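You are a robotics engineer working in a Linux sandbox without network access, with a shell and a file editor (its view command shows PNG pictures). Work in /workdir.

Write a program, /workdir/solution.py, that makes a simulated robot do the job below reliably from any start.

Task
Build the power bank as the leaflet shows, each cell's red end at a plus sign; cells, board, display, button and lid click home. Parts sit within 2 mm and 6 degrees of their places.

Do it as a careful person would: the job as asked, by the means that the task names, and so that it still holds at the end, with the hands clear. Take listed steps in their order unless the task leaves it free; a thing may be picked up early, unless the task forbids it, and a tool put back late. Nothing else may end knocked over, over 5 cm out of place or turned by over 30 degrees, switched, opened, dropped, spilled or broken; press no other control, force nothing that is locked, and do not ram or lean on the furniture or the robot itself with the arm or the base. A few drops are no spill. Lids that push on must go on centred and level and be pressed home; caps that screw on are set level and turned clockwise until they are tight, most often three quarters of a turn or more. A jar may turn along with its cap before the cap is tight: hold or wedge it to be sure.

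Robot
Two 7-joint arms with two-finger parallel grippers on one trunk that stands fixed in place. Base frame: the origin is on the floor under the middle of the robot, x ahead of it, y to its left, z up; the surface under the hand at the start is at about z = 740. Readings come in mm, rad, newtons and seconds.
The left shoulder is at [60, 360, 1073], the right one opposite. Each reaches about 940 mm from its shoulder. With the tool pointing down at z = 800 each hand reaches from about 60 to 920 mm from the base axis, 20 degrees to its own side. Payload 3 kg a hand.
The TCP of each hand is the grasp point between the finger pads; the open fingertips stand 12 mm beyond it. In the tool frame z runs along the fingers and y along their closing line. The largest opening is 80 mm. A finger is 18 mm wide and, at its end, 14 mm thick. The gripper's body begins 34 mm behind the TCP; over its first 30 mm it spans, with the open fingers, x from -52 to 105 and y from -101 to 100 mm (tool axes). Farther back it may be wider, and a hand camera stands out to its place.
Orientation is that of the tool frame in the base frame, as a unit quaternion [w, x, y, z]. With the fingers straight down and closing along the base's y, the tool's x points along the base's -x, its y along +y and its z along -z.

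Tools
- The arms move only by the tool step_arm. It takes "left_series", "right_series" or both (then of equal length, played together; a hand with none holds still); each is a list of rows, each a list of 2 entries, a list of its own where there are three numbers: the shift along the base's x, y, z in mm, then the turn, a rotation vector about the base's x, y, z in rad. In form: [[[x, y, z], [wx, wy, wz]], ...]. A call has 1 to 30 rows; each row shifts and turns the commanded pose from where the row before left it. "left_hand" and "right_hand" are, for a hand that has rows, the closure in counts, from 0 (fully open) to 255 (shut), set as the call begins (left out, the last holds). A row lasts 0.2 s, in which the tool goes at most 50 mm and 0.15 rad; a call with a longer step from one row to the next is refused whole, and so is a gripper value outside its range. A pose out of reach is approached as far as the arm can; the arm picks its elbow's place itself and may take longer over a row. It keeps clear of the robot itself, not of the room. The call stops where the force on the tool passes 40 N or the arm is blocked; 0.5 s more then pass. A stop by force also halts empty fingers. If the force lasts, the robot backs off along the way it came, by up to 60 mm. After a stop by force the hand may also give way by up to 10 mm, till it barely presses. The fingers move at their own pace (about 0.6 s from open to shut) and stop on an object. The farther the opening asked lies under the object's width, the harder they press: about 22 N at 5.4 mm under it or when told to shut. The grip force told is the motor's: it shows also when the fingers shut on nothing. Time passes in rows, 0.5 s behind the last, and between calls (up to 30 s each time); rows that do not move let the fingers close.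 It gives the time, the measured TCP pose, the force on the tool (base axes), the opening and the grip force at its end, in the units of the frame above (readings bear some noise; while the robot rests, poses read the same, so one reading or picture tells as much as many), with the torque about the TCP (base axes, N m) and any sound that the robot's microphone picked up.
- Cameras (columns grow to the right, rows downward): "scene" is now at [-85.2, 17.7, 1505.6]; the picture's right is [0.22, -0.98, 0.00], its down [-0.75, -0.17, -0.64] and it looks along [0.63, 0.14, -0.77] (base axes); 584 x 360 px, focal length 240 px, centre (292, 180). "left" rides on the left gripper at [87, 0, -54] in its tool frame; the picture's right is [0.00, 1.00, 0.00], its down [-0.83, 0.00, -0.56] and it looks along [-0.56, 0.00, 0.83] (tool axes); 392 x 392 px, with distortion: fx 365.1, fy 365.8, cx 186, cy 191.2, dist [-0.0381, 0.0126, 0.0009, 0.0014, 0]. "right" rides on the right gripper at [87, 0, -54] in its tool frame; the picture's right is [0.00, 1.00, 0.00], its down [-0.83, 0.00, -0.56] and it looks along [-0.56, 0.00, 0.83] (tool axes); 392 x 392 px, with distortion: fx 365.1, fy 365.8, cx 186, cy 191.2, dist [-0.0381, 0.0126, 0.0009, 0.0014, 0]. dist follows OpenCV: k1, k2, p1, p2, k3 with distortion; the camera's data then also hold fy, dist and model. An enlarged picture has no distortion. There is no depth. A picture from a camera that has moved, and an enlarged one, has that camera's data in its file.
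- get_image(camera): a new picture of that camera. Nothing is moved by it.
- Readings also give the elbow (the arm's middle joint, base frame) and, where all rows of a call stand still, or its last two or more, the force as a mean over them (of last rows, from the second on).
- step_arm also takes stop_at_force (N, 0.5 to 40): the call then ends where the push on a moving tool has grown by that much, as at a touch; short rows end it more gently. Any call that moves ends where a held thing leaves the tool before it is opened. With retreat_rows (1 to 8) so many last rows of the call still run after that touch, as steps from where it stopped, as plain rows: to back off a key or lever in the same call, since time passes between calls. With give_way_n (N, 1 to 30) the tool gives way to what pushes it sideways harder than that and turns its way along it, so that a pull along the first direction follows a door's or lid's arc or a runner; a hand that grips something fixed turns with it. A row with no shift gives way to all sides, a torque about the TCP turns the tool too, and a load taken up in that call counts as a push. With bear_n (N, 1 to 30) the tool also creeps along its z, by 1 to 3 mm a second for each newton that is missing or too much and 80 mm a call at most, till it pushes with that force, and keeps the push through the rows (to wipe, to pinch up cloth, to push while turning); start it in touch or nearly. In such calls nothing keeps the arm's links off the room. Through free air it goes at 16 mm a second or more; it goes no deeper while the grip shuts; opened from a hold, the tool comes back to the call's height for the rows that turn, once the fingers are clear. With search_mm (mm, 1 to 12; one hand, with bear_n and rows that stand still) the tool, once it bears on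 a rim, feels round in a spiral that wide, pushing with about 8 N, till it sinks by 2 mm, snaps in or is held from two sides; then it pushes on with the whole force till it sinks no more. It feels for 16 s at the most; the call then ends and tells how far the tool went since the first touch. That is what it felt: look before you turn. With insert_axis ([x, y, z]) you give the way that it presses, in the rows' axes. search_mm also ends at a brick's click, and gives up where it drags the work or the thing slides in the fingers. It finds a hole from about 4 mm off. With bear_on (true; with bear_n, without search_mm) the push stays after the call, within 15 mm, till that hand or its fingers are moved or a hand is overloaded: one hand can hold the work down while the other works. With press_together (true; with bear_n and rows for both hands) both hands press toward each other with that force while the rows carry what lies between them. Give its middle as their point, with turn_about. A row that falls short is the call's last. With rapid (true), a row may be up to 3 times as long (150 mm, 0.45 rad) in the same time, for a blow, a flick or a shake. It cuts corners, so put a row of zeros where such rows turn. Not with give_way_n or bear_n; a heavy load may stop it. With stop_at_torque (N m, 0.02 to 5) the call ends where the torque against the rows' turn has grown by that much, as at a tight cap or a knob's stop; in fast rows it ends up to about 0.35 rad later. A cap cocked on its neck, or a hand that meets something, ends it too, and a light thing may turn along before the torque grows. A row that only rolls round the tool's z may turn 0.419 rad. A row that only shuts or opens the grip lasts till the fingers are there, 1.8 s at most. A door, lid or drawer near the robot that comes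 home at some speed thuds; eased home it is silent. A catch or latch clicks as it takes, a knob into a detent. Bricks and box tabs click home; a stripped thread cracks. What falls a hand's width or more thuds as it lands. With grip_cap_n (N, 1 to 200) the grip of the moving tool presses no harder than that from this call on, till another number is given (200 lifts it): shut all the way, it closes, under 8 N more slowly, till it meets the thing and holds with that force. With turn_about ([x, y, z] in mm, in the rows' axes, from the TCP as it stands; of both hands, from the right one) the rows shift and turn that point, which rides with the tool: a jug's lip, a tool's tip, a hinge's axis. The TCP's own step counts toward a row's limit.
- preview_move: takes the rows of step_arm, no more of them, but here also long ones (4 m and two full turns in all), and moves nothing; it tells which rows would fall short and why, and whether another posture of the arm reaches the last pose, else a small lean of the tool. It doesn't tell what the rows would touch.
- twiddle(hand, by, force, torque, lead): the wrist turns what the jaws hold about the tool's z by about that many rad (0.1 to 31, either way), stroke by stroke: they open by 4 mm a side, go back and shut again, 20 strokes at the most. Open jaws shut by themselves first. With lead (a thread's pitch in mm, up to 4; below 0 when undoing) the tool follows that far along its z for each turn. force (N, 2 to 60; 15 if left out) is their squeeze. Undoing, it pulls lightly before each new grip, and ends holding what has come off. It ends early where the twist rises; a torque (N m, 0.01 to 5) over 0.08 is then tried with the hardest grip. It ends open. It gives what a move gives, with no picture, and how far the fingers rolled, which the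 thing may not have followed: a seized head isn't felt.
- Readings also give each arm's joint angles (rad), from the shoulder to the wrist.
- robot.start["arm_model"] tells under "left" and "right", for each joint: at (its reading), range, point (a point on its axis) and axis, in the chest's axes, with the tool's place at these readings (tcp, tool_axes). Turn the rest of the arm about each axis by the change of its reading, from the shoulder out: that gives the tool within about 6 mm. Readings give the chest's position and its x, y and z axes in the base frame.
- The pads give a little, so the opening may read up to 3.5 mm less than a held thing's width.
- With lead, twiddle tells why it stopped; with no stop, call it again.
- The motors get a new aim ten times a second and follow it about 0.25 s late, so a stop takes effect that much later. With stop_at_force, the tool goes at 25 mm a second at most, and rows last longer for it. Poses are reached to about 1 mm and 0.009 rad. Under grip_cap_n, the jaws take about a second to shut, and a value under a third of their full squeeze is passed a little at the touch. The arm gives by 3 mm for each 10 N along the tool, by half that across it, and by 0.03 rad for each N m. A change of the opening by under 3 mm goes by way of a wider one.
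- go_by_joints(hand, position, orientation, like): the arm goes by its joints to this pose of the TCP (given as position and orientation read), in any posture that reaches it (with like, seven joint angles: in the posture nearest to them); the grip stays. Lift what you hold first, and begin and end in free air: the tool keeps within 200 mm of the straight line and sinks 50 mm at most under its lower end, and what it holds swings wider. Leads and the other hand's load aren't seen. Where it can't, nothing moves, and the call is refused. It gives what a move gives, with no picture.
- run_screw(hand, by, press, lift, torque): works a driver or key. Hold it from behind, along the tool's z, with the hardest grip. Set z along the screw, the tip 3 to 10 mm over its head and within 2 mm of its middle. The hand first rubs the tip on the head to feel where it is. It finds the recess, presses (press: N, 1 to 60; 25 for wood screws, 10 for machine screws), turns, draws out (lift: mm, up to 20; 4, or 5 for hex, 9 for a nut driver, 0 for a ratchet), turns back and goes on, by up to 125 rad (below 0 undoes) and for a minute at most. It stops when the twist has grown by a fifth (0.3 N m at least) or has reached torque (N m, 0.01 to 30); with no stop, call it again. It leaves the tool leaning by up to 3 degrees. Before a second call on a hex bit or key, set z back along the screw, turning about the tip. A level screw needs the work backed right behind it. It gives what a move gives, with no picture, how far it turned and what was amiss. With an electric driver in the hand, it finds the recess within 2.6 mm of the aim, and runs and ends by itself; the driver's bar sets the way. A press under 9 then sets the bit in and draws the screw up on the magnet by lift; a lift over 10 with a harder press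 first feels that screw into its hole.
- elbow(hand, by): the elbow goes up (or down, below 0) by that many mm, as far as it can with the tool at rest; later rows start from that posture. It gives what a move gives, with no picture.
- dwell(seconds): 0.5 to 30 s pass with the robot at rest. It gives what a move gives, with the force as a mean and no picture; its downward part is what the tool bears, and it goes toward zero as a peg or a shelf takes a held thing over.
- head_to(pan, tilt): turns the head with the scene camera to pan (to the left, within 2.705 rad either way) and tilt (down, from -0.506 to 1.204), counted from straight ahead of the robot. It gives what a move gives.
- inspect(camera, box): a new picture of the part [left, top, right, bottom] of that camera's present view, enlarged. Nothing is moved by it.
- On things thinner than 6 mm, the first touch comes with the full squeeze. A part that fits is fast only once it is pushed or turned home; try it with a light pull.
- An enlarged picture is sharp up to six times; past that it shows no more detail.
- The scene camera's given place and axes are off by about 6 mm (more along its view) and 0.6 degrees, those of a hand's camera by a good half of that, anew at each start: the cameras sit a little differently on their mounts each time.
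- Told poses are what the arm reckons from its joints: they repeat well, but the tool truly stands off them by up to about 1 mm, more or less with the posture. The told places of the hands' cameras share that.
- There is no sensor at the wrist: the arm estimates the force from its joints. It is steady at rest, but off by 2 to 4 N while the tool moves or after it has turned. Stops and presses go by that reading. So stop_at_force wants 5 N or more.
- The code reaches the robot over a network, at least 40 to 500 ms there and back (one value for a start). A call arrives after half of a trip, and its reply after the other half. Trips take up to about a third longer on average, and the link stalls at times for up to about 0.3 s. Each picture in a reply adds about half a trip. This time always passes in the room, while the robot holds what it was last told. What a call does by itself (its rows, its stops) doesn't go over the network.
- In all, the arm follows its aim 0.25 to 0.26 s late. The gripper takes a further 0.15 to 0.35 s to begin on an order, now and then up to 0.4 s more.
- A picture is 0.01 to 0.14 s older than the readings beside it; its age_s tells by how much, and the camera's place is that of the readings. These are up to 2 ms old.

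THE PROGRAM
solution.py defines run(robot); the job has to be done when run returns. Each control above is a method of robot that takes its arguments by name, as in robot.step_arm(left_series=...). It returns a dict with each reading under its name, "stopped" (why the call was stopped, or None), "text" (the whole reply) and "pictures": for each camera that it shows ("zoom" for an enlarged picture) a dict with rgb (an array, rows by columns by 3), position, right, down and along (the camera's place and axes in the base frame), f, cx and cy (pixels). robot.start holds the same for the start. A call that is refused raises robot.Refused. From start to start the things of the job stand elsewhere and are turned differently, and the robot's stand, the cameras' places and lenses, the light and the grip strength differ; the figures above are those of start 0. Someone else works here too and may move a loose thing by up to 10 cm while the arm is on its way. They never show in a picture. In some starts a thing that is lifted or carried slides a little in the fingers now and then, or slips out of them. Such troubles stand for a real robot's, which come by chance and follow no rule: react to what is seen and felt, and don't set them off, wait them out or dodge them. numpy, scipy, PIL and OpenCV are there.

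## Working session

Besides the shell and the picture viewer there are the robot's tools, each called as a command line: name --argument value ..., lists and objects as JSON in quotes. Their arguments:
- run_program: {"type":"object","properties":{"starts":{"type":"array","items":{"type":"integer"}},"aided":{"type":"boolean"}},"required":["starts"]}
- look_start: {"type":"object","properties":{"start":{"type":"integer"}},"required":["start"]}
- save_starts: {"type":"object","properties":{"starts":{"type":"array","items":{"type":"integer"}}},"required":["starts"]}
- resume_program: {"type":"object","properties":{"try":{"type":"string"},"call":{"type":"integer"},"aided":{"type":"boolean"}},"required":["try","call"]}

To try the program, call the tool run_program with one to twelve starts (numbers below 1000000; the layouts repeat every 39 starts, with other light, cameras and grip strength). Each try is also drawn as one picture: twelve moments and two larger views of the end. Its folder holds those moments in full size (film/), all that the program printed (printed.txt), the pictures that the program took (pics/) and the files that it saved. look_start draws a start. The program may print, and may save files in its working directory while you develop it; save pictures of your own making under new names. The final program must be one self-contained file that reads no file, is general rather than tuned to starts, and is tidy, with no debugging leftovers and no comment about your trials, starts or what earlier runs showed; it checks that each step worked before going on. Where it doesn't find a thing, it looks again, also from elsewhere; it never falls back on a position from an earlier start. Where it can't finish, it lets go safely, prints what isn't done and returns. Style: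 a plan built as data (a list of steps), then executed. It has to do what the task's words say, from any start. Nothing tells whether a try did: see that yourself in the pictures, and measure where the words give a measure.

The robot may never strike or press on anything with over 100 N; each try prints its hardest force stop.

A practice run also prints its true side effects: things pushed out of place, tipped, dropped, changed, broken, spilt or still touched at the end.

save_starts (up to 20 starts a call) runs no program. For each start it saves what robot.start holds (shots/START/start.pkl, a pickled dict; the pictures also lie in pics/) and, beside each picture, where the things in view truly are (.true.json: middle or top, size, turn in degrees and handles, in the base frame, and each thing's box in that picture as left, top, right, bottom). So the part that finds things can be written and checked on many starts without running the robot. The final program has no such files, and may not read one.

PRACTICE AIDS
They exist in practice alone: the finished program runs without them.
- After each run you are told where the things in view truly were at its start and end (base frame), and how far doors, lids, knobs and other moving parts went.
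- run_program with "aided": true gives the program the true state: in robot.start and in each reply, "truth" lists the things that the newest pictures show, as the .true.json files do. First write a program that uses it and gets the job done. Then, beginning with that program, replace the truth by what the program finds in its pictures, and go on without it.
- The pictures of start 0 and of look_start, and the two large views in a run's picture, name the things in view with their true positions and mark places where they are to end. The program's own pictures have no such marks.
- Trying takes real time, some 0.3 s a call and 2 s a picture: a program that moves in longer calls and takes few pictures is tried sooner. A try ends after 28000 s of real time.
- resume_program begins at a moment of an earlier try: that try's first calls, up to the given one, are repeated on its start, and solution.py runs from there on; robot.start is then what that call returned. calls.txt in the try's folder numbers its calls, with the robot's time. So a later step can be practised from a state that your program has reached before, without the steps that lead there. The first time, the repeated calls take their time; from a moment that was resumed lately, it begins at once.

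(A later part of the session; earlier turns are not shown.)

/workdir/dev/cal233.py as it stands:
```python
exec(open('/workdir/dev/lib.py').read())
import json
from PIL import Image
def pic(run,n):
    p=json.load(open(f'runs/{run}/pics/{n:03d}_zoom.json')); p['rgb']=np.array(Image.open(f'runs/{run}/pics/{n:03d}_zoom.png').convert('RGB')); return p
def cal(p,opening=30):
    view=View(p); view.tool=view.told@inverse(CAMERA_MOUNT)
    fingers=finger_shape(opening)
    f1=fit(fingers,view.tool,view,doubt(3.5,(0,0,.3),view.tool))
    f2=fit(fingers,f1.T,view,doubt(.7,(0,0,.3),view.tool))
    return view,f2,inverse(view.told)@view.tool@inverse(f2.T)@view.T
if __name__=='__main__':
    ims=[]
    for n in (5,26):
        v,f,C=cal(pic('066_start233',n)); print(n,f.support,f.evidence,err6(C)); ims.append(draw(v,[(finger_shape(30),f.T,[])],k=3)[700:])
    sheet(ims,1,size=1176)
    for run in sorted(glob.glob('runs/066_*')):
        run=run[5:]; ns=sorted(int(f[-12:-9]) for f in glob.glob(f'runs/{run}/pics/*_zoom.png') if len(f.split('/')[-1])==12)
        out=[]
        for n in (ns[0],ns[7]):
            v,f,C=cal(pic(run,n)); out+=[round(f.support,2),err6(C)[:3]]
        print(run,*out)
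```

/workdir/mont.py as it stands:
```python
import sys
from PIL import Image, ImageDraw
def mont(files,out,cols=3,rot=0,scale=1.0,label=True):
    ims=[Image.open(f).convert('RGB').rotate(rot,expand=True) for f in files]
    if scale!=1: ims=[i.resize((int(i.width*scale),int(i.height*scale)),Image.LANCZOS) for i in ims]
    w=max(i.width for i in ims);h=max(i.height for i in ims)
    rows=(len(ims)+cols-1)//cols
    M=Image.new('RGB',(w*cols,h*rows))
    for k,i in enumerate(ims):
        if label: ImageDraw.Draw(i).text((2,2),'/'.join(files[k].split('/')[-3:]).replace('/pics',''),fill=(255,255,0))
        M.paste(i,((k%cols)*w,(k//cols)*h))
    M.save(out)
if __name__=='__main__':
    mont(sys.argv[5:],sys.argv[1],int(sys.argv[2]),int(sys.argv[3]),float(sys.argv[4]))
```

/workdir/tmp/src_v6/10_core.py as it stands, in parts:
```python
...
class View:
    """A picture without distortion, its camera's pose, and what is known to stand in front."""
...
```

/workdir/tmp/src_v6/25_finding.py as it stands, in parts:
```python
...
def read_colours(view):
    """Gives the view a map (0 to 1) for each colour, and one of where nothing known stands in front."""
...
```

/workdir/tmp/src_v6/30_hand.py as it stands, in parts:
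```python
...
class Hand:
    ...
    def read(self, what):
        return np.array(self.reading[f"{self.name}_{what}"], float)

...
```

run_program --starts '[212,213,214,215,216,217,218,219,220,221,222,223]'

```text
start 212: the program ran to its end; ended at 676 s after 369 calls; force stops 0; side effects: none; picture: runs/070_start212/film.png
truly, at the start (base frame, mm): power bank case middle [780.0, 91.0, 747.0], turned -10.0 degrees; contact bridge middle [708.0, -152.0, 752.0], turned -69.0 degrees; port plate middle [722.0, -192.0, 753.0], turned -69.0 degrees; torch plate middle [737.0, -231.0, 753.0], turned -69.0 degrees; round cell middle [551.0, 212.0, 749.0], turned -23.0 degrees; round cell middle [685.0, 250.0, 753.0], turned -90.0 degrees; round cell middle [637.0, 106.0, 749.0], turned 53.0 degrees; round cell middle [784.0, 357.0, 749.0], turned 54.0 degrees; charging board middle [833.0, -291.0, 747.0], turned 25.0 degrees; charge display middle [663.0, -246.0, 754.0], turned -69.0 degrees; button cap middle [590.0, -242.0, 756.0], turned -69.0 degrees; power bank lid middle [558.0, 58.0, 747.0], turned -95.0 degrees; cell board middle [710.0, 250.0, 746.0], turned -90.0 degrees; fittings board middle [657.0, -216.0, 745.0], turned -69.0 degrees; main board middle [625.0, -440.0, 752.0], turned -90.0 degrees; torch lamp middle [688.0, -402.0, 754.0], turned -90.0 degrees
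truly, at the end (base frame, mm): power bank case middle [657.0, -16.0, 747.0], turned -120.0 degrees; port plate middle [612.0, -92.0, 751.0], turned -120.0 degrees; round cell middle [656.0, -38.0, 751.0], turned -120.0 degrees; round cell middle [691.0, 21.0, 751.0], turned -120.0 degrees; round cell middle [672.0, 33.0, 751.0], turned -120.0 degrees; round cell middle [637.0, -28.0, 751.0], turned -120.0 degrees; charge display middle [628.0, -76.0, 758.0], turned -119.0 degrees; button cap middle [612.0, -67.0, 760.0], turned -91.0 degrees; power bank lid middle [657.0, -16.0, 758.0], turned -120.0 degrees
The power bank is built.

start 213: the program ran to its end; ended at 640 s after 342 calls; force stops 0; side effects: none; picture: runs/070_start213/film.png
truly, at the start (base frame, mm): power bank case middle [559.0, 104.0, 747.0], turned -81.0 degrees; contact bridge middle [583.0, -106.0, 752.0], turned -75.0 degrees; port plate middle [594.0, -146.0, 753.0], turned -75.0 degrees; torch plate middle [604.0, -187.0, 753.0], turned -75.0 degrees; round cell middle [419.0, 247.0, 749.0], turned 102.0 degrees; round cell middle [549.0, 273.0, 753.0], turned -88.0 degrees; round cell middle [551.0, 440.0, 749.0], turned -2.0 degrees; round cell middle [751.0, 317.0, 749.0], turned 78.0 degrees; charging board middle [473.0, -8.0, 747.0], turned -53.0 degrees; charge display middle [529.0, -194.0, 754.0], turned -75.0 degrees; power bank lid middle [403.0, 37.0, 747.0], turned -112.0 degrees; cell board middle [574.0, 274.0, 746.0], turned -88.0 degrees; fittings board middle [526.0, -164.0, 745.0], turned -75.0 degrees; round loudspeaker middle [588.0, -352.0, 754.0], turned -90.0 degrees; torch lamp middle [538.0, -352.0, 754.0], turned -90.0 degrees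; vibration motor middle [588.0, -390.0, 754.0], turned -90.0 degrees
truly, at the end (base frame, mm): power bank case middle [563.0, 105.0, 747.0], turned -82.0 degrees; port plate middle [576.0, 18.0, 751.0], turned -82.0 degrees; round cell middle [577.0, 87.0, 751.0], turned -82.0 degrees; round cell middle [567.0, 155.0, 751.0], turned -82.0 degrees; round cell middle [555.0, 82.0, 751.0], turned -82.0 degrees; round cell middle [545.0, 152.0, 751.0], turned -82.0 degrees; charge display middle [578.0, 40.0, 758.0], turned -82.0 degrees; button cap middle [560.0, 38.0, 760.0], turned -63.0 degrees; power bank lid middle [564.0, 105.0, 758.0], turned -82.0 degrees
charging board: the charging board is not where it was
torch plate: the torch plate is not where it was
The power bank is built.

start 214: the program ran to its end; ended at 761 s after 361 calls; force stops 0; side effects: none; picture: runs/070_start214/film.png
truly, at the start (base frame, mm): power bank case middle [446.0, -39.0, 747.0], turned 98.0 degrees; contact bridge middle [720.0, -132.0, 752.0], turned -101.0 degrees; port plate middle [712.0, -173.0, 753.0], turned -101.0 degrees; torch plate middle [704.0, -215.0, 753.0], turned -101.0 degrees; round cell middle [545.0, 311.0, 752.0], turned -142.0 degrees; round cell middle [712.0, 48.0, 749.0], turned -81.0 degrees; round cell middle [690.0, 312.0, 753.0], turned -99.0 degrees; round cell middle [727.0, 168.0, 749.0], turned -70.0 degrees; charging board middle [647.0, 67.0, 747.0], turned 53.0 degrees; charge display middle [633.0, -189.0, 754.0], turned -101.0 degrees; button cap middle [572.0, -147.0, 756.0], turned -101.0 degrees; power bank lid middle [545.0, 136.0, 747.0], turned -88.0 degrees; torch lamp middle [588.0,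 -352.0, 754.0], turned -90.0 degrees; main board middle [525.0, -390.0, 752.0], turned -90.0 degrees; fittings board middle [643.0, -160.0, 745.0], turned -101.0 degrees; earpiece middle [588.0, -390.0, 753.0], turned -90.0 degrees
truly, at the end (base frame, mm): power bank case middle [458.0, -33.0, 747.0], turned 89.0 degrees; port plate middle [459.0, 54.0, 751.0], turned -91.0 degrees; round cell middle [446.0, -84.0, 751.0], turned 89.0 degrees; round cell middle [447.0, -14.0, 751.0], turned 89.0 degrees; round cell middle [469.0, -83.0, 751.0], turned 89.0 degrees; round cell middle [470.0, -13.0, 751.0], turned 89.0 degrees; charging board middle [459.0, 37.0, 753.0], turned 89.0 degrees; charge display middle [453.0, 33.0, 758.0], turned -91.0 degrees; button cap middle [472.0, 33.0, 760.0], turned -85.0 degrees; power bank lid middle [458.0, -33.0, 758.0], turned 89.0 degrees
The power bank is built.

start 215: the program ran to its end; ended at 811 s after 378 calls; force stops 0; side effects: none; picture: runs/070_start215/film.png
truly, at the start (base frame, mm): power bank case middle [682.0, 133.0, 747.0], turned -66.0 degrees; contact bridge middle [632.0, -58.0, 752.0], turned -93.0 degrees; port plate middle [630.0, -100.0, 753.0], turned -93.0 degrees; torch plate middle [628.0, -142.0, 753.0], turned -93.0 degrees; round cell middle [508.0, 247.0, 751.0], turned -117.0 degrees; round cell middle [585.0, 375.0, 752.0], turned 73.0 degrees; round cell middle [650.0, 324.0, 753.0], turned -80.0 degrees; round cell middle [744.0, 293.0, 753.0], turned 150.0 degrees; charging board middle [684.0, -144.0, 749.0], turned 27.0 degrees; charge display middle [553.0, -127.0, 754.0], turned -93.0 degrees; button cap middle [488.0, -93.0, 756.0],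 turned -93.0 degrees; power bank lid middle [504.0, 106.0, 747.0], turned -89.0 degrees; fittings board middle [560.0, -97.0, 745.0], turned -93.0 degrees; cell board middle [625.0, 320.0, 746.0], turned -80.0 degrees; torch lamp middle [588.0, -352.0, 754.0], turned -90.0 degrees; round loudspeaker middle [638.0, -352.0, 754.0], turned -90.0 degrees
truly, at the end (base frame, mm): power bank case middle [641.0, 107.0, 747.0], turned -60.0 degrees; port plate middle [686.0, 32.0, 751.0], turned -60.0 degrees; round cell middle [662.0, 95.0, 751.0], turned -60.0 degrees; round cell middle [626.0, 155.0, 751.0], turned -60.0 degrees; round cell middle [607.0, 143.0, 751.0], turned -60.0 degrees; round cell middle [643.0, 83.0, 751.0], turned -60.0 degrees; charge display middle [680.0, 53.0, 758.0], turned -60.0 degrees; button cap middle [664.0, 43.0, 760.0], turned -91.0 degrees; power bank lid middle [642.0, 107.0, 758.0], turned -60.0 degrees
The power bank is built.

start 216: the program ran to its end; ended at 830 s after 389 calls; force stops 0; side effects: none; picture: runs/070_start216/film.png
truly, at the start (base frame, mm): power bank case middle [785.0, 21.0, 747.0], turned 119.0 degrees; contact bridge middle [703.0, -186.0, 752.0], turned -87.0 degrees; port plate middle [705.0, -228.0, 753.0], turned -87.0 degrees; torch plate middle [707.0, -270.0, 753.0], turned -87.0 degrees; round cell middle [497.0, 240.0, 749.0], turned 102.0 degrees; round cell middle [639.0, 113.0, 749.0], turned 67.0 degrees; round cell middle [659.0, 307.0, 752.0], turned -129.0 degrees; round cell middle [756.0, 346.0, 749.0], turned -24.0 degrees; charging board middle [675.0, -316.0, 749.0], turned -50.0 degrees; charge display middle [632.0, -262.0, 754.0], turned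 -87.0 degrees; button cap middle [563.0, -235.0, 756.0], turned -87.0 degrees; power bank lid middle [604.0, -39.0, 747.0], turned -110.0 degrees; cell board middle [660.0, 250.0, 746.0], turned -90.0 degrees; fittings board middle [635.0, -232.0, 745.0], turned -87.0 degrees; main board middle [575.0, -440.0, 752.0], turned -90.0 degrees; torch lamp middle [638.0, -402.0, 754.0], turned -90.0 degrees
truly, at the end (base frame, mm): power bank case middle [546.0, 50.0, 747.0], turned 74.0 degrees; port plate middle [570.0, 135.0, 751.0], turned -106.0 degrees; round cell middle [543.0, -1.0, 751.0], turned 74.0 degrees; round cell middle [562.0, 67.0, 751.0], turned 74.0 degrees; round cell middle [541.0, 74.0, 751.0], turned 74.0 degrees; round cell middle [522.0, 5.0, 751.0], turned 74.0 degrees; charge display middle [558.0, 116.0, 758.0], turned -105.0 degrees; button cap middle [576.0, 111.0, 760.0], turned -83.0 degrees; power bank lid middle [546.0, 50.0, 758.0], turned 74.0 degrees
port plate: the port plate is not where it was
The power bank is built.

start 217: the program ran to its end; ended at 695 s after 353 calls; force stops 0; side effects: none; picture: runs/070_start217/film.png
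truly, at the start (base frame, mm): power bank case middle [648.0, -48.0, 747.0], turned 173.0 degrees; contact bridge middle [681.0, -211.0, 752.0], turned -92.0 degrees; port plate middle [679.0, -253.0, 753.0], turned -92.0 degrees; torch plate middle [678.0, -295.0, 753.0], turned -92.0 degrees; round cell middle [398.0, 229.0, 749.0], turned 76.0 degrees; round cell middle [566.0, 265.0, 749.0], turned 13.0 degrees; round cell middle [614.0, 262.0, 749.0], turned -147.0 degrees; round cell middle [748.0, 109.0, 749.0], turned -133.0 degrees; charging board middle [582.0, -136.0, 747.0], turned 161.0 degrees; charge display middle [603.0, -280.0, 754.0], turned -92.0 degrees; button cap middle [538.0, -247.0, 756.0], turned -92.0 degrees; power bank lid middle [473.0, -48.0, 747.0], turned 87.0 degrees; torch lamp middle [588.0, -452.0, 754.0], turned -90.0 degrees; main board middle [525.0, -490.0, 752.0], turned -90.0 degrees; earpiece middle [588.0, -490.0, 753.0], turned -90.0 degrees; round loudspeaker middle [638.0, -452.0, 754.0], turned -90.0 degrees
truly, at the end (base frame, mm): power bank case middle [629.0, -21.0, 747.0], turned 122.0 degrees; port plate middle [583.0, 55.0, 751.0], turned -58.0 degrees; torch plate middle [675.0, -96.0, 751.0], turned -58.0 degrees; round cell middle [609.0, -10.0, 751.0], turned 122.0 degrees; round cell middle [664.0, -57.0, 751.0], turned 122.0 degrees; round cell middle [628.0, 2.0, 751.0], turned 122.0 degrees; charge display middle [589.0, 33.0, 758.0], turned -57.0 degrees; button cap middle [605.0, 43.0, 760.0], turned -103.0 degrees; power bank lid middle [629.0, -21.0, 758.0], turned 122.0 degrees
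The power bank is built.

start 218: the program ran to its end; ended at 666 s after 341 calls; force stops 0; side effects: none; picture: runs/070_start218/film.png
truly, at the start (base frame, mm): power bank case middle [731.0, 151.0, 747.0], turned -149.0 degrees; contact bridge middle [703.0, -61.0, 752.0], turned -88.0 degrees; port plate middle [704.0, -103.0, 753.0], turned -88.0 degrees; torch plate middle [706.0, -145.0, 753.0], turned -88.0 degrees; round cell middle [498.0, 252.0, 749.0], turned 164.0 degrees; round cell middle [623.0, 518.0, 749.0], turned 165.0 degrees; round cell middle [646.0, 249.0, 749.0], turned 7.0 degrees; round cell middle [780.0, 275.0, 749.0], turned 111.0 degrees; charging board middle [542.0, -63.0, 751.0], turned -107.0 degrees; charge display middle [630.0, -136.0, 754.0], turned -88.0 degrees; button cap middle [562.0, -108.0, 756.0], turned -88.0 degrees; power bank lid middle [547.0, 125.0, 747.0], turned -93.0 degrees; cell board middle [621.0, 388.0, 746.0], turned -107.0 degrees; fittings board middle [634.0, -106.0, 745.0], turned -88.0 degrees; torch lamp middle [638.0, -302.0, 754.0], turned -90.0 degrees; main board middle [575.0, -340.0, 752.0], turned -90.0 degrees
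truly, at the end (base frame, mm): power bank case middle [673.0, 76.0, 747.0], turned -58.0 degrees; port plate middle [719.0, 2.0, 751.0], turned -58.0 degrees; round cell middle [693.0, 64.0, 751.0], turned -58.0 degrees; round cell middle [674.0, 53.0, 751.0], turned -58.0 degrees; round cell middle [656.0, 124.0, 751.0], turned -58.0 degrees; round cell middle [637.0, 113.0, 751.0], turned -58.0 degrees; charge display middle [713.0, 23.0, 758.0], turned -59.0 degrees; button cap middle [696.0, 13.0, 760.0], turned -31.0 degrees; power bank lid middle [673.0, 77.0, 758.0], turned -58.0 degrees
The power bank is built.

start 219: the program ran to its end; ended at 980 s after 446 calls; force stops 0; side effects: none; picture: runs/070_start219/film.png
truly, at the start (base frame, mm): power bank case middle [665.0, 113.0, 747.0], turned 96.0 degrees; contact bridge middle [630.0, -55.0, 752.0], turned -66.0 degrees; port plate middle [648.0, -93.0, 753.0], turned -66.0 degrees; torch plate middle [665.0, -131.0, 753.0], turned -66.0 degrees; round cell middle [388.0, 421.0, 749.0], turned -80.0 degrees; round cell middle [468.0, 461.0, 749.0], turned -75.0 degrees; round cell middle [534.0, 441.0, 749.0], turned -155.0 degrees; round cell middle [745.0, 422.0, 749.0], turned 74.0 degrees; charging board middle [402.0, 65.0, 747.0], turned 3.0 degrees; charge display middle [592.0, -151.0, 754.0], turned -66.0 degrees; button cap middle [518.0, -151.0, 756.0], turned -66.0 degrees; power bank lid middle [528.0, 147.0, 747.0], turned 120.0 degrees; round loudspeaker middle [588.0, -302.0, 754.0], turned -90.0 degrees; torch lamp middle [538.0, -302.0, 754.0], turned -90.0 degrees; vibration motor middle [588.0, -340.0, 754.0], turned -90.0 degrees; fittings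 board middle [584.0, -122.0, 745.0], turned -66.0 degrees
truly, at the end (base frame, mm): power bank case middle [480.0, 78.0, 747.0], turned 121.0 degrees; port plate middle [434.0, 154.0, 751.0], turned -59.0 degrees; round cell middle [459.0, 90.0, 751.0], turned 121.0 degrees; round cell middle [515.0, 41.0, 751.0], turned 121.0 degrees; round cell middle [478.0, 102.0, 751.0], turned 121.0 degrees; charge display middle [440.0, 132.0, 758.0], turned -58.0 degrees; button cap middle [456.0, 142.0, 760.0], turned -12.0 degrees; power bank lid middle [480.0, 78.0, 758.0], turned 121.0 degrees
contact bridge: the left hand stopped on its way: stopped in row 16 (left hand): the held thing left the tool; the commanded pose is now the measured one
first near cell: the left hand stopped on its way: stopped in row 15 (left hand): the held thing left the tool; the commanded pose is now the measured one
The power bank is built.

start 220: the program ran to its end; ended at 663 s after 348 calls; force stops 0; side effects: none; picture: runs/070_start220/film.png
truly, at the start (base frame, mm): power bank case middle [758.0, -1.0, 747.0], turned 113.0 degrees; contact bridge middle [662.0, -189.0, 752.0], turned -86.0 degrees; port plate middle [665.0, -231.0, 753.0], turned -86.0 degrees; torch plate middle [667.0, -273.0, 753.0], turned -86.0 degrees; round cell middle [457.0, 284.0, 749.0], turned 17.0 degrees; round cell middle [564.0, 11.0, 749.0], turned -171.0 degrees; round cell middle [767.0, 297.0, 749.0], turned -60.0 degrees; round cell middle [699.0, 215.0, 749.0], turned 0.0 degrees; charging board middle [483.0, -26.0, 747.0], turned -10.0 degrees; charge display middle [592.0, -266.0, 754.0], turned -86.0 degrees; button cap middle [523.0, -240.0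, 756.0], turned -86.0 degrees; power bank lid middle [615.0, -49.0, 747.0], turned 61.0 degrees; fittings board middle [595.0, -235.0, 745.0], turned -86.0 degrees; torch lamp middle [588.0, -452.0, 754.0], turned -90.0 degrees; round loudspeaker middle [638.0, -452.0, 754.0], turned -90.0 degrees; main board middle [525.0, -490.0, 752.0], turned -90.0 degrees
truly, at the end (base frame, mm): power bank case middle [443.0, -161.0, 747.0], turned 90.0 degrees; port plate middle [443.0, -73.0, 751.0], turned -90.0 degrees; round cell middle [454.0, -141.0, 751.0], turned 90.0 degrees; round cell middle [432.0, -141.0, 751.0], turned 90.0 degrees; charge display middle [437.0, -95.0, 758.0], turned -90.0 degrees; button cap middle [456.0, -95.0, 760.0], turned -72.0 degrees; power bank lid middle [443.0, -161.0, 758.0], turned 90.0 degrees
The power bank is built.

start 221: the program ran to its end; ended at 816 s after 396 calls; force stops 0; side effects: none; picture: runs/070_start221/film.png
truly, at the start (base frame, mm): power bank case middle [559.0, 49.0, 747.0], turned 15.0 degrees; contact bridge middle [592.0, -165.0, 752.0], turned -106.0 degrees; port plate middle [581.0, -205.0, 753.0], turned -106.0 degrees; torch plate middle [569.0, -245.0, 753.0], turned -106.0 degrees; round cell middle [471.0, 201.0, 753.0], turned 22.0 degrees; round cell middle [613.0, 362.0, 749.0], turned -172.0 degrees; round cell middle [632.0, 329.0, 749.0], turned -27.0 degrees; round cell middle [713.0, 109.0, 749.0], turned -95.0 degrees; charging board middle [594.0, -52.0, 747.0], turned -54.0 degrees; charge display middle [500.0, -213.0, 754.0], turned -106.0 degrees; power bank lid middle [739.0, -155.0, 747.0], turned -86.0 degrees; cell board middle [560.0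, 250.0, 746.0], turned -90.0 degrees; torch lamp middle [538.0, -402.0, 754.0], turned -90.0 degrees; fittings board middle [513.0, -186.0, 745.0], turned -106.0 degrees; round loudspeaker middle [588.0, -402.0, 754.0], turned -90.0 degrees; earpiece middle [538.0, -440.0, 753.0], turned -90.0 degrees
truly, at the end (base frame, mm): power bank case middle [563.0, 56.0, 747.0], turned 13.0 degrees; port plate middle [649.0, 74.0, 751.0], turned -168.0 degrees; round cell middle [512.0, 56.0, 751.0], turned 13.0 degrees; round cell middle [517.0, 34.0, 751.0], turned 13.0 degrees; round cell middle [581.0, 71.0, 751.0], turned 13.0 degrees; round cell middle [586.0, 49.0, 751.0], turned 13.0 degrees; charging board middle [631.0, 71.0, 753.0], turned 12.0 degrees; charge display middle [626.0, 76.0, 758.0], turned -167.0 degrees; button cap middle [630.0, 57.0, 760.0], turned -58.0 degrees; power bank lid middle [563.0, 56.0, 758.0], turned 13.0 degrees
second far cell: the cell lies askew
second near cell: the cell lies askew
second near cell: the cell lies askew
The power bank is built.

start 222: the program ran to its end; ended at 724 s after 362 calls; force stops 0; side effects: none; picture: runs/070_start222/film.png
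truly, at the start (base frame, mm): power bank case middle [714.0, -68.0, 747.0], turned -60.0 degrees; contact bridge middle [735.0, -259.0, 752.0], turned -110.0 degrees; port plate middle [721.0, -299.0, 753.0], turned -110.0 degrees; torch plate middle [707.0, -338.0, 753.0], turned -110.0 degrees; round cell middle [536.0, 220.0, 752.0], turned 29.0 degrees; round cell middle [562.0, 304.0, 749.0], turned -117.0 degrees; round cell middle [669.0, 259.0, 752.0], turned -95.0 degrees; round cell middle [787.0, 303.0, 749.0], turned -153.0 degrees; charging board middle [511.0, -138.0, 747.0], turned 54.0 degrees; charge display middle [640.0, -302.0, 754.0], turned -110.0 degrees; button cap middle [587.0, -251.0, 756.0], turned -110.0 degrees; power bank lid middle [558.0, -15.0, 747.0], turned -97.0 degrees; cell board middle [660.0, 200.0, 746.0], turned -90.0 degrees; fittings board middle [655.0, -275.0, 745.0], turned -110.0 degrees; torch lamp middle [638.0, -452.0, 754.0], turned -90.0 degrees; main board middle [575.0, -490.0, 752.0], turned -90.0 degrees
truly, at the end (base frame, mm): power bank case middle [678.0, -36.0, 747.0], turned -106.0 degrees; port plate middle [655.0, -121.0, 751.0], turned -106.0 degrees; round cell middle [683.0, -58.0, 751.0], turned -106.0 degrees; round cell middle [662.0, -53.0, 751.0], turned -106.0 degrees; round cell middle [702.0, 8.0, 751.0], turned -106.0 degrees; round cell middle [681.0, 14.0, 751.0], turned -106.0 degrees; charge display middle [666.0, -102.0, 758.0], turned -105.0 degrees; button cap middle [648.0, -97.0, 760.0], turned -82.0 degrees; power bank lid middle [678.0, -36.0, 758.0], turned -106.0 degrees
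display: the right hand stopped on its way: stopped in row 9 (right hand): the held thing left the tool; the commanded pose is now the measured one
The power bank is built.

start 223: the program ran to its end; ended at 700 s after 335 calls; force stops 0; side effects: none; picture: runs/070_start223/film.png
truly, at the start (base frame, mm): power bank case middle [603.0, 51.0, 747.0], turned -39.0 degrees; contact bridge middle [680.0, -93.0, 752.0], turned -90.0 degrees; port plate middle [680.0, -135.0, 753.0], turned -90.0 degrees; torch plate middle [680.0, -177.0, 753.0], turned -90.0 degrees; round cell middle [620.0, 243.0, 752.0], turned 54.0 degrees; round cell middle [662.0, 218.0, 752.0], turned -98.0 degrees; round cell middle [540.0, 370.0, 749.0], turned -149.0 degrees; round cell middle [699.0, 138.0, 749.0], turned -75.0 degrees; charging board middle [719.0, -242.0, 747.0], turned 3.0 degrees; charge display middle [605.0, -165.0, 754.0], turned -90.0 degrees; power bank lid middle [467.0, 38.0, 747.0], turned -88.0 degrees; round loudspeaker middle [638.0, -352.0, 754.0], turned -90.0 degrees; torch lamp middle [588.0, -352.0, 754.0], turned -90.0 degrees; vibration motor middle [638.0, -390.0, 754.0], turned -90.0 degrees; earpiece middle [588.0, -390.0, 753.0], turned -90.0 degrees; small parts board middle [610.0, -390.0, 745.0], turned -90.0 degrees
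truly, at the end (base frame, mm): power bank case middle [609.0, 53.0, 747.0], turned -39.0 degrees; port plate middle [677.0, -2.0, 751.0], turned -39.0 degrees; round cell middle [578.0, 92.0, 751.0], turned -39.0 degrees; round cell middle [618.0, 31.0, 751.0], turned -39.0 degrees; round cell middle [632.0, 48.0, 751.0], turned -39.0 degrees; round cell middle [564.0, 75.0, 751.0], turned -39.0 degrees; charging board middle [663.0, 9.0, 753.0], turned -39.0 degrees; charge display middle [664.0, 16.0, 758.0], turned -40.0 degrees; button cap middle [652.0, 1.0, 761.0], turned -91.0 degrees; power bank lid middle [609.0, 53.0, 758.0], turned -39.0 degrees
The power bank is built.
```

```bash
cd /workdir; cmp solution.py tmp/solution_v6.py && cmp solution.py runs/070_start212/solution.py && echo same; python - <<'EOF'
import glob
from mont import mont
last=[];before=[]
for s in range(212,224):
    fs=sorted(glob.glob(f'runs/070_start{s}/pics/*_zoom.png'))
    last.append(fs[-1]); before.append(fs[-3])
mont(last,'tmp/v.png',4,0,0.8); mont(before,'tmp/v2.png',4,0,0.8)
EOF
```

```text
same
```

View /workdir/tmp/v.png

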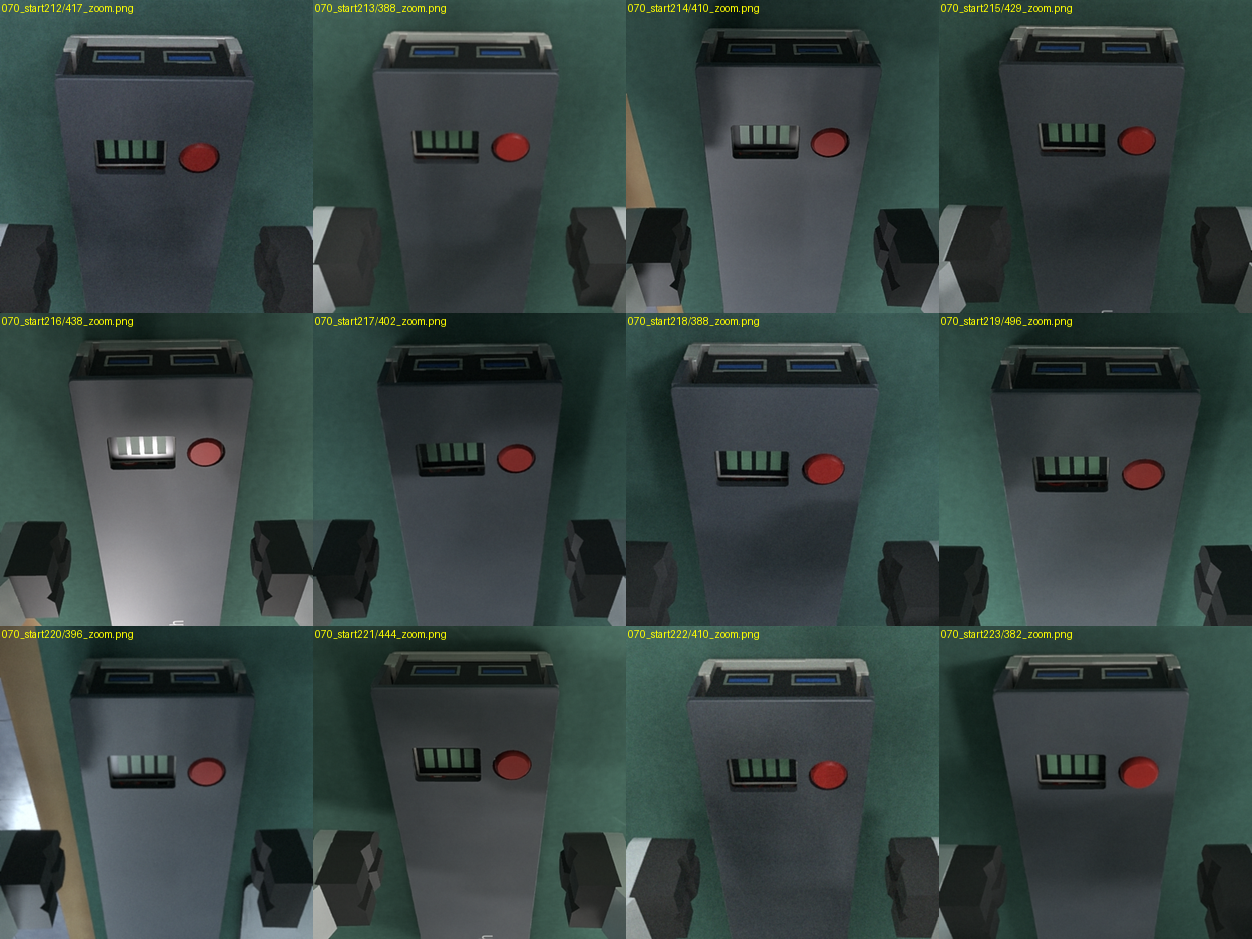

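View /workdir/tmp/v2.png

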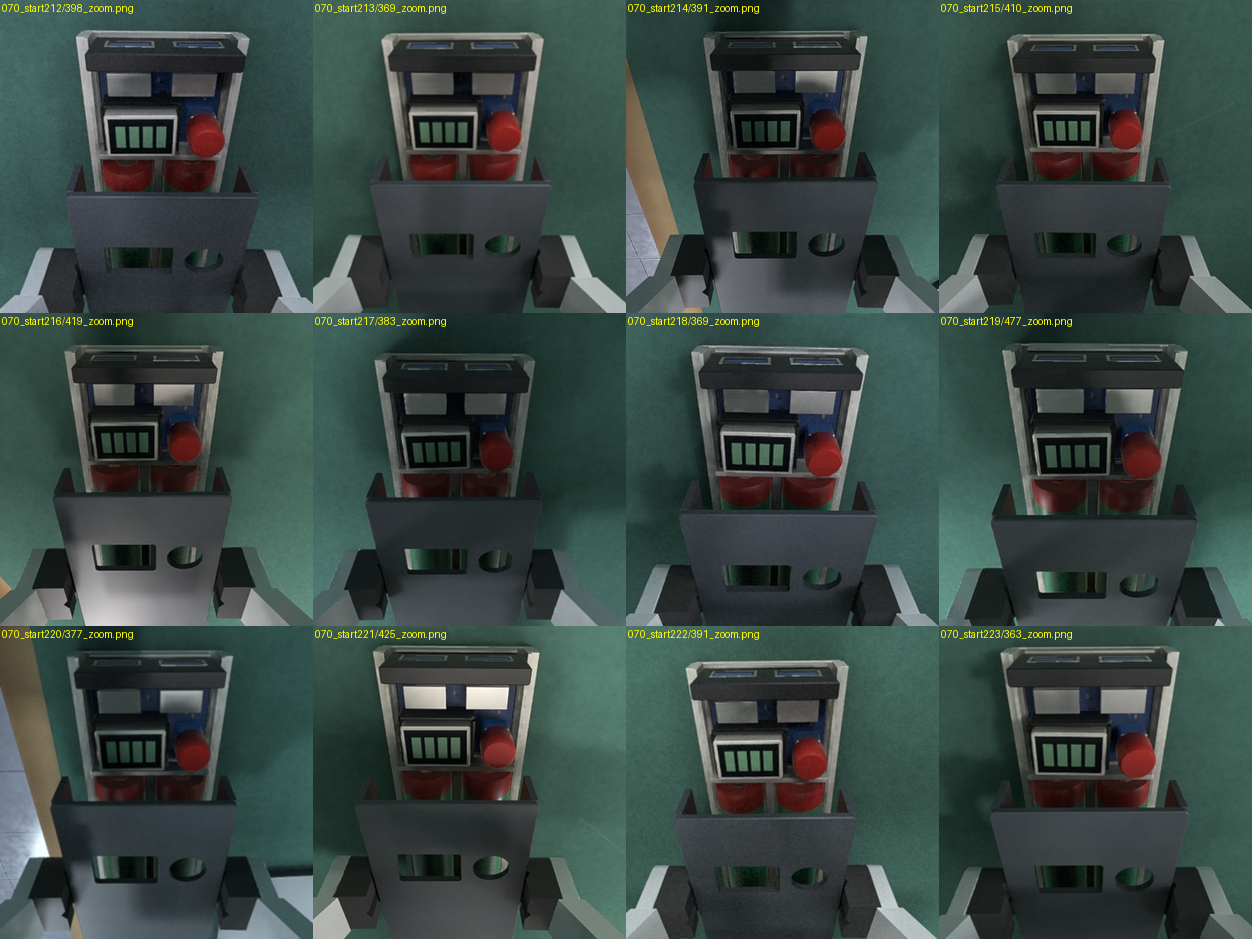

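```bash
cd /workdir; python - <<'EOF'
import glob, numpy as np
from PIL import Image
from mont import mont
torch=[];mid=[]
for s in range(212,224):
    fs=sorted(glob.glob(f'runs/070_start{s}/pics/*_zoom.png'))
    def share(f):
        a=np.log(np.array(Image.open(f).convert('RGB'),float)+4); r,b=a[...,0]-a[...,1],a[...,2]-a[...,1]
        return ((r>.35)&(r<.85)&(b<-.35)).mean(), ((r<-.6)&(b<-.25)).mean(), ((r>0)&(r<.35)&(b<-.55)).mean(), ((r>.75)&(abs(b)<.3)).mean()
    S={f:share(f) for f in fs[20:]}
    torch.append([f for f in fs[20:] if S[f][0]>.012 and S[f][1]>.04][-1])
    mid.append([f for f in fs[20:] if S[f][2]>.003 and S[f][1]>.15 and S[f][3]>.004][-1])
mont(torch+mid,'tmp/v.png',6,0,0.56)
EOF
```

```text
Traceback (most recent call last):
  File "<stdin>", line 12, in <module>
IndexError: list index out of range
```

View /workdir/tmp/v.png

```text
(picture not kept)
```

```bash
cd /workdir; cat > dev/t3.py <<'EOF'
exec(open('/workdir/dev/cal233.py').read().split("if __name__")[0])
sys.path.insert(0,'/workdir')
from mont import mont
torch=[];mid=[]
for s in range(212,224):
    run=f'070_start{s}'; fs=sorted(glob.glob(f'runs/{run}/pics/*_zoom.png'))[20:]; S={}
    for f in fs:
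        p=pic(run,int(f[-12:-9]))
        if p['position'][2]<900:
            v=read_colours(View(p)); S[f]={c:(v.colours[c]>.5).mean() for c in ('orange','yellow','green','red')}
    t=[f for f in S if S[f]['orange']>.015 and S[f]['green']>.01]; m=[f for f in S if S[f]['yellow']>.003 and S[f]['green']>.1 and S[f]['red']>.003]
    torch.append((t or fs)[-1]); mid.append((m or fs)[-1])
mont(torch+mid,'tmp/v3.png',6,0,0.56)
EOF
python dev/t3.py
```

```text
(no output)
```

View /workdir/tmp/v3.png

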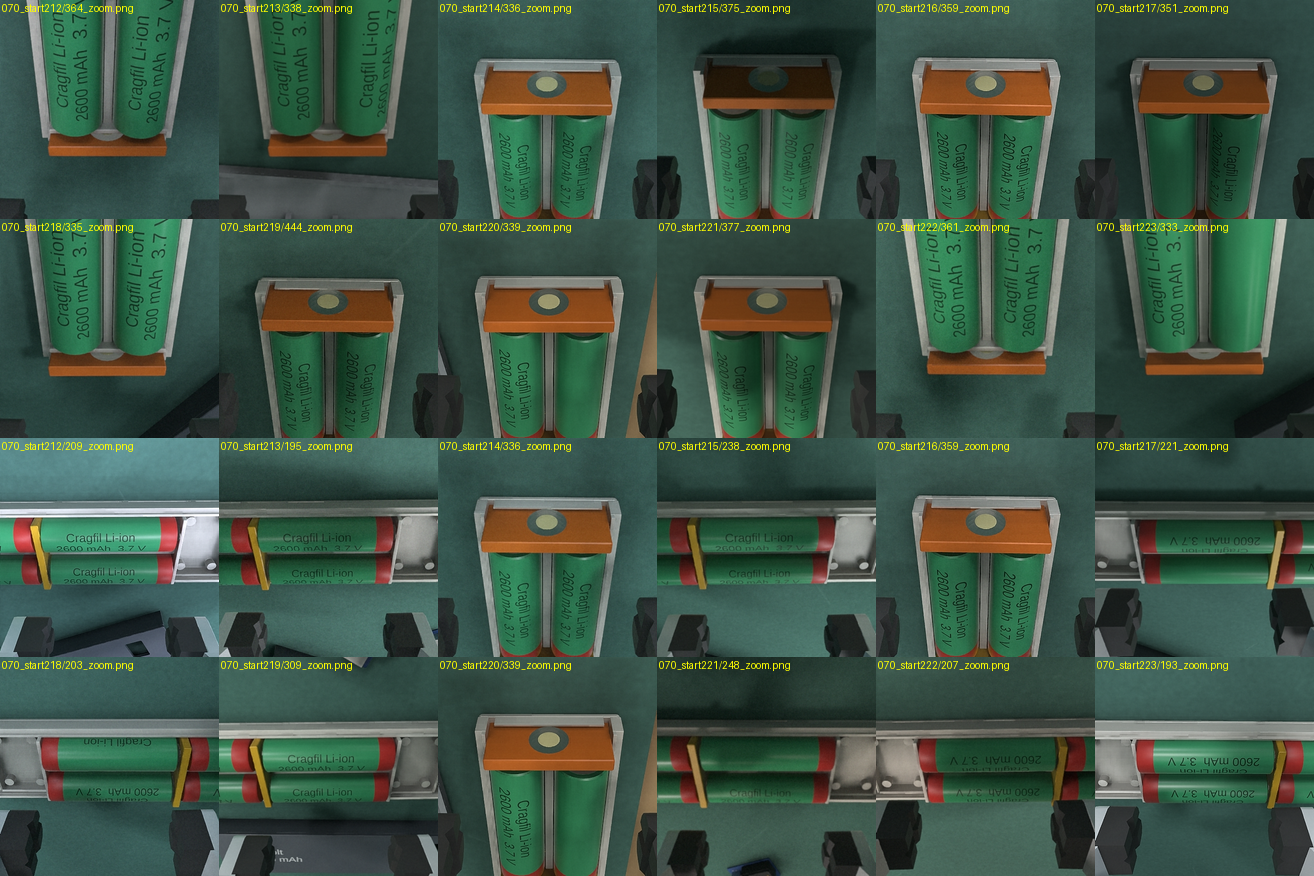

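```bash
cd /workdir; cmp solution.py runs/070_start223/solution.py && echo "identical to tested file"; head -24 solution.py; grep -n -i "open(\|pickle\|truth\|debug\|trial\|start [0-9]\|layout\|TODO\|run 0" solution.py; grep -n "print(" solution.py; python -m py_compile solution.py && echo compiles
```

```text
identical to tested file
"""Builds the power bank of the leaflet: finds each part, carries it over the case, seats it and checks it."""

import re
from collections import Counter
from contextlib import suppress
from copy import deepcopy
from itertools import cycle, product, takewhile
from typing import NamedTuple

import cv2
import numpy as np
from scipy import ndimage
from scipy.spatial.transform import Rotation


# ---------------------------------------------------------------- poses

UP = np.array([0.0, 0.0, 1.0])


def turn(rotvec):
    return Rotation.from_rotvec(np.asarray(rotvec, float)).as_matrix()


371:        trials = np.r_[pool, pool[rng.integers(len(pool), size=count)] + rng.normal(size=(count, 6)) * size]
372:        cells = np.clip(np.rint(trials.astype(np.float32) @ slopes.T) + reach, 0, 2 * reach).astype(np.int32)
373:        merit = field.ravel()[cells + starts].mean(1) - 0.002 * (trials ** 2).sum(1)
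374:        pool = trials[np.argsort(-merit)[:(40, 24, 12, 6, 3, 1)[level]]]
784:            trials = places[:, None] + steps
785:            merits = self.merit(trials.reshape(-1, 4), view).reshape(-1, tries) - 0.002 * (trials[..., 2] - TABLE)
786:            places, merit, spread = trials[np.arange(len(places)), merits.argmax(1)], merits.max(1), spread * 0.6
1900:                print(f"{step.title}: {mishap}")
1919:    print("Not done: " + ", ".join(step.title for step in left) if left else "The power bank is built.")
compiles
```

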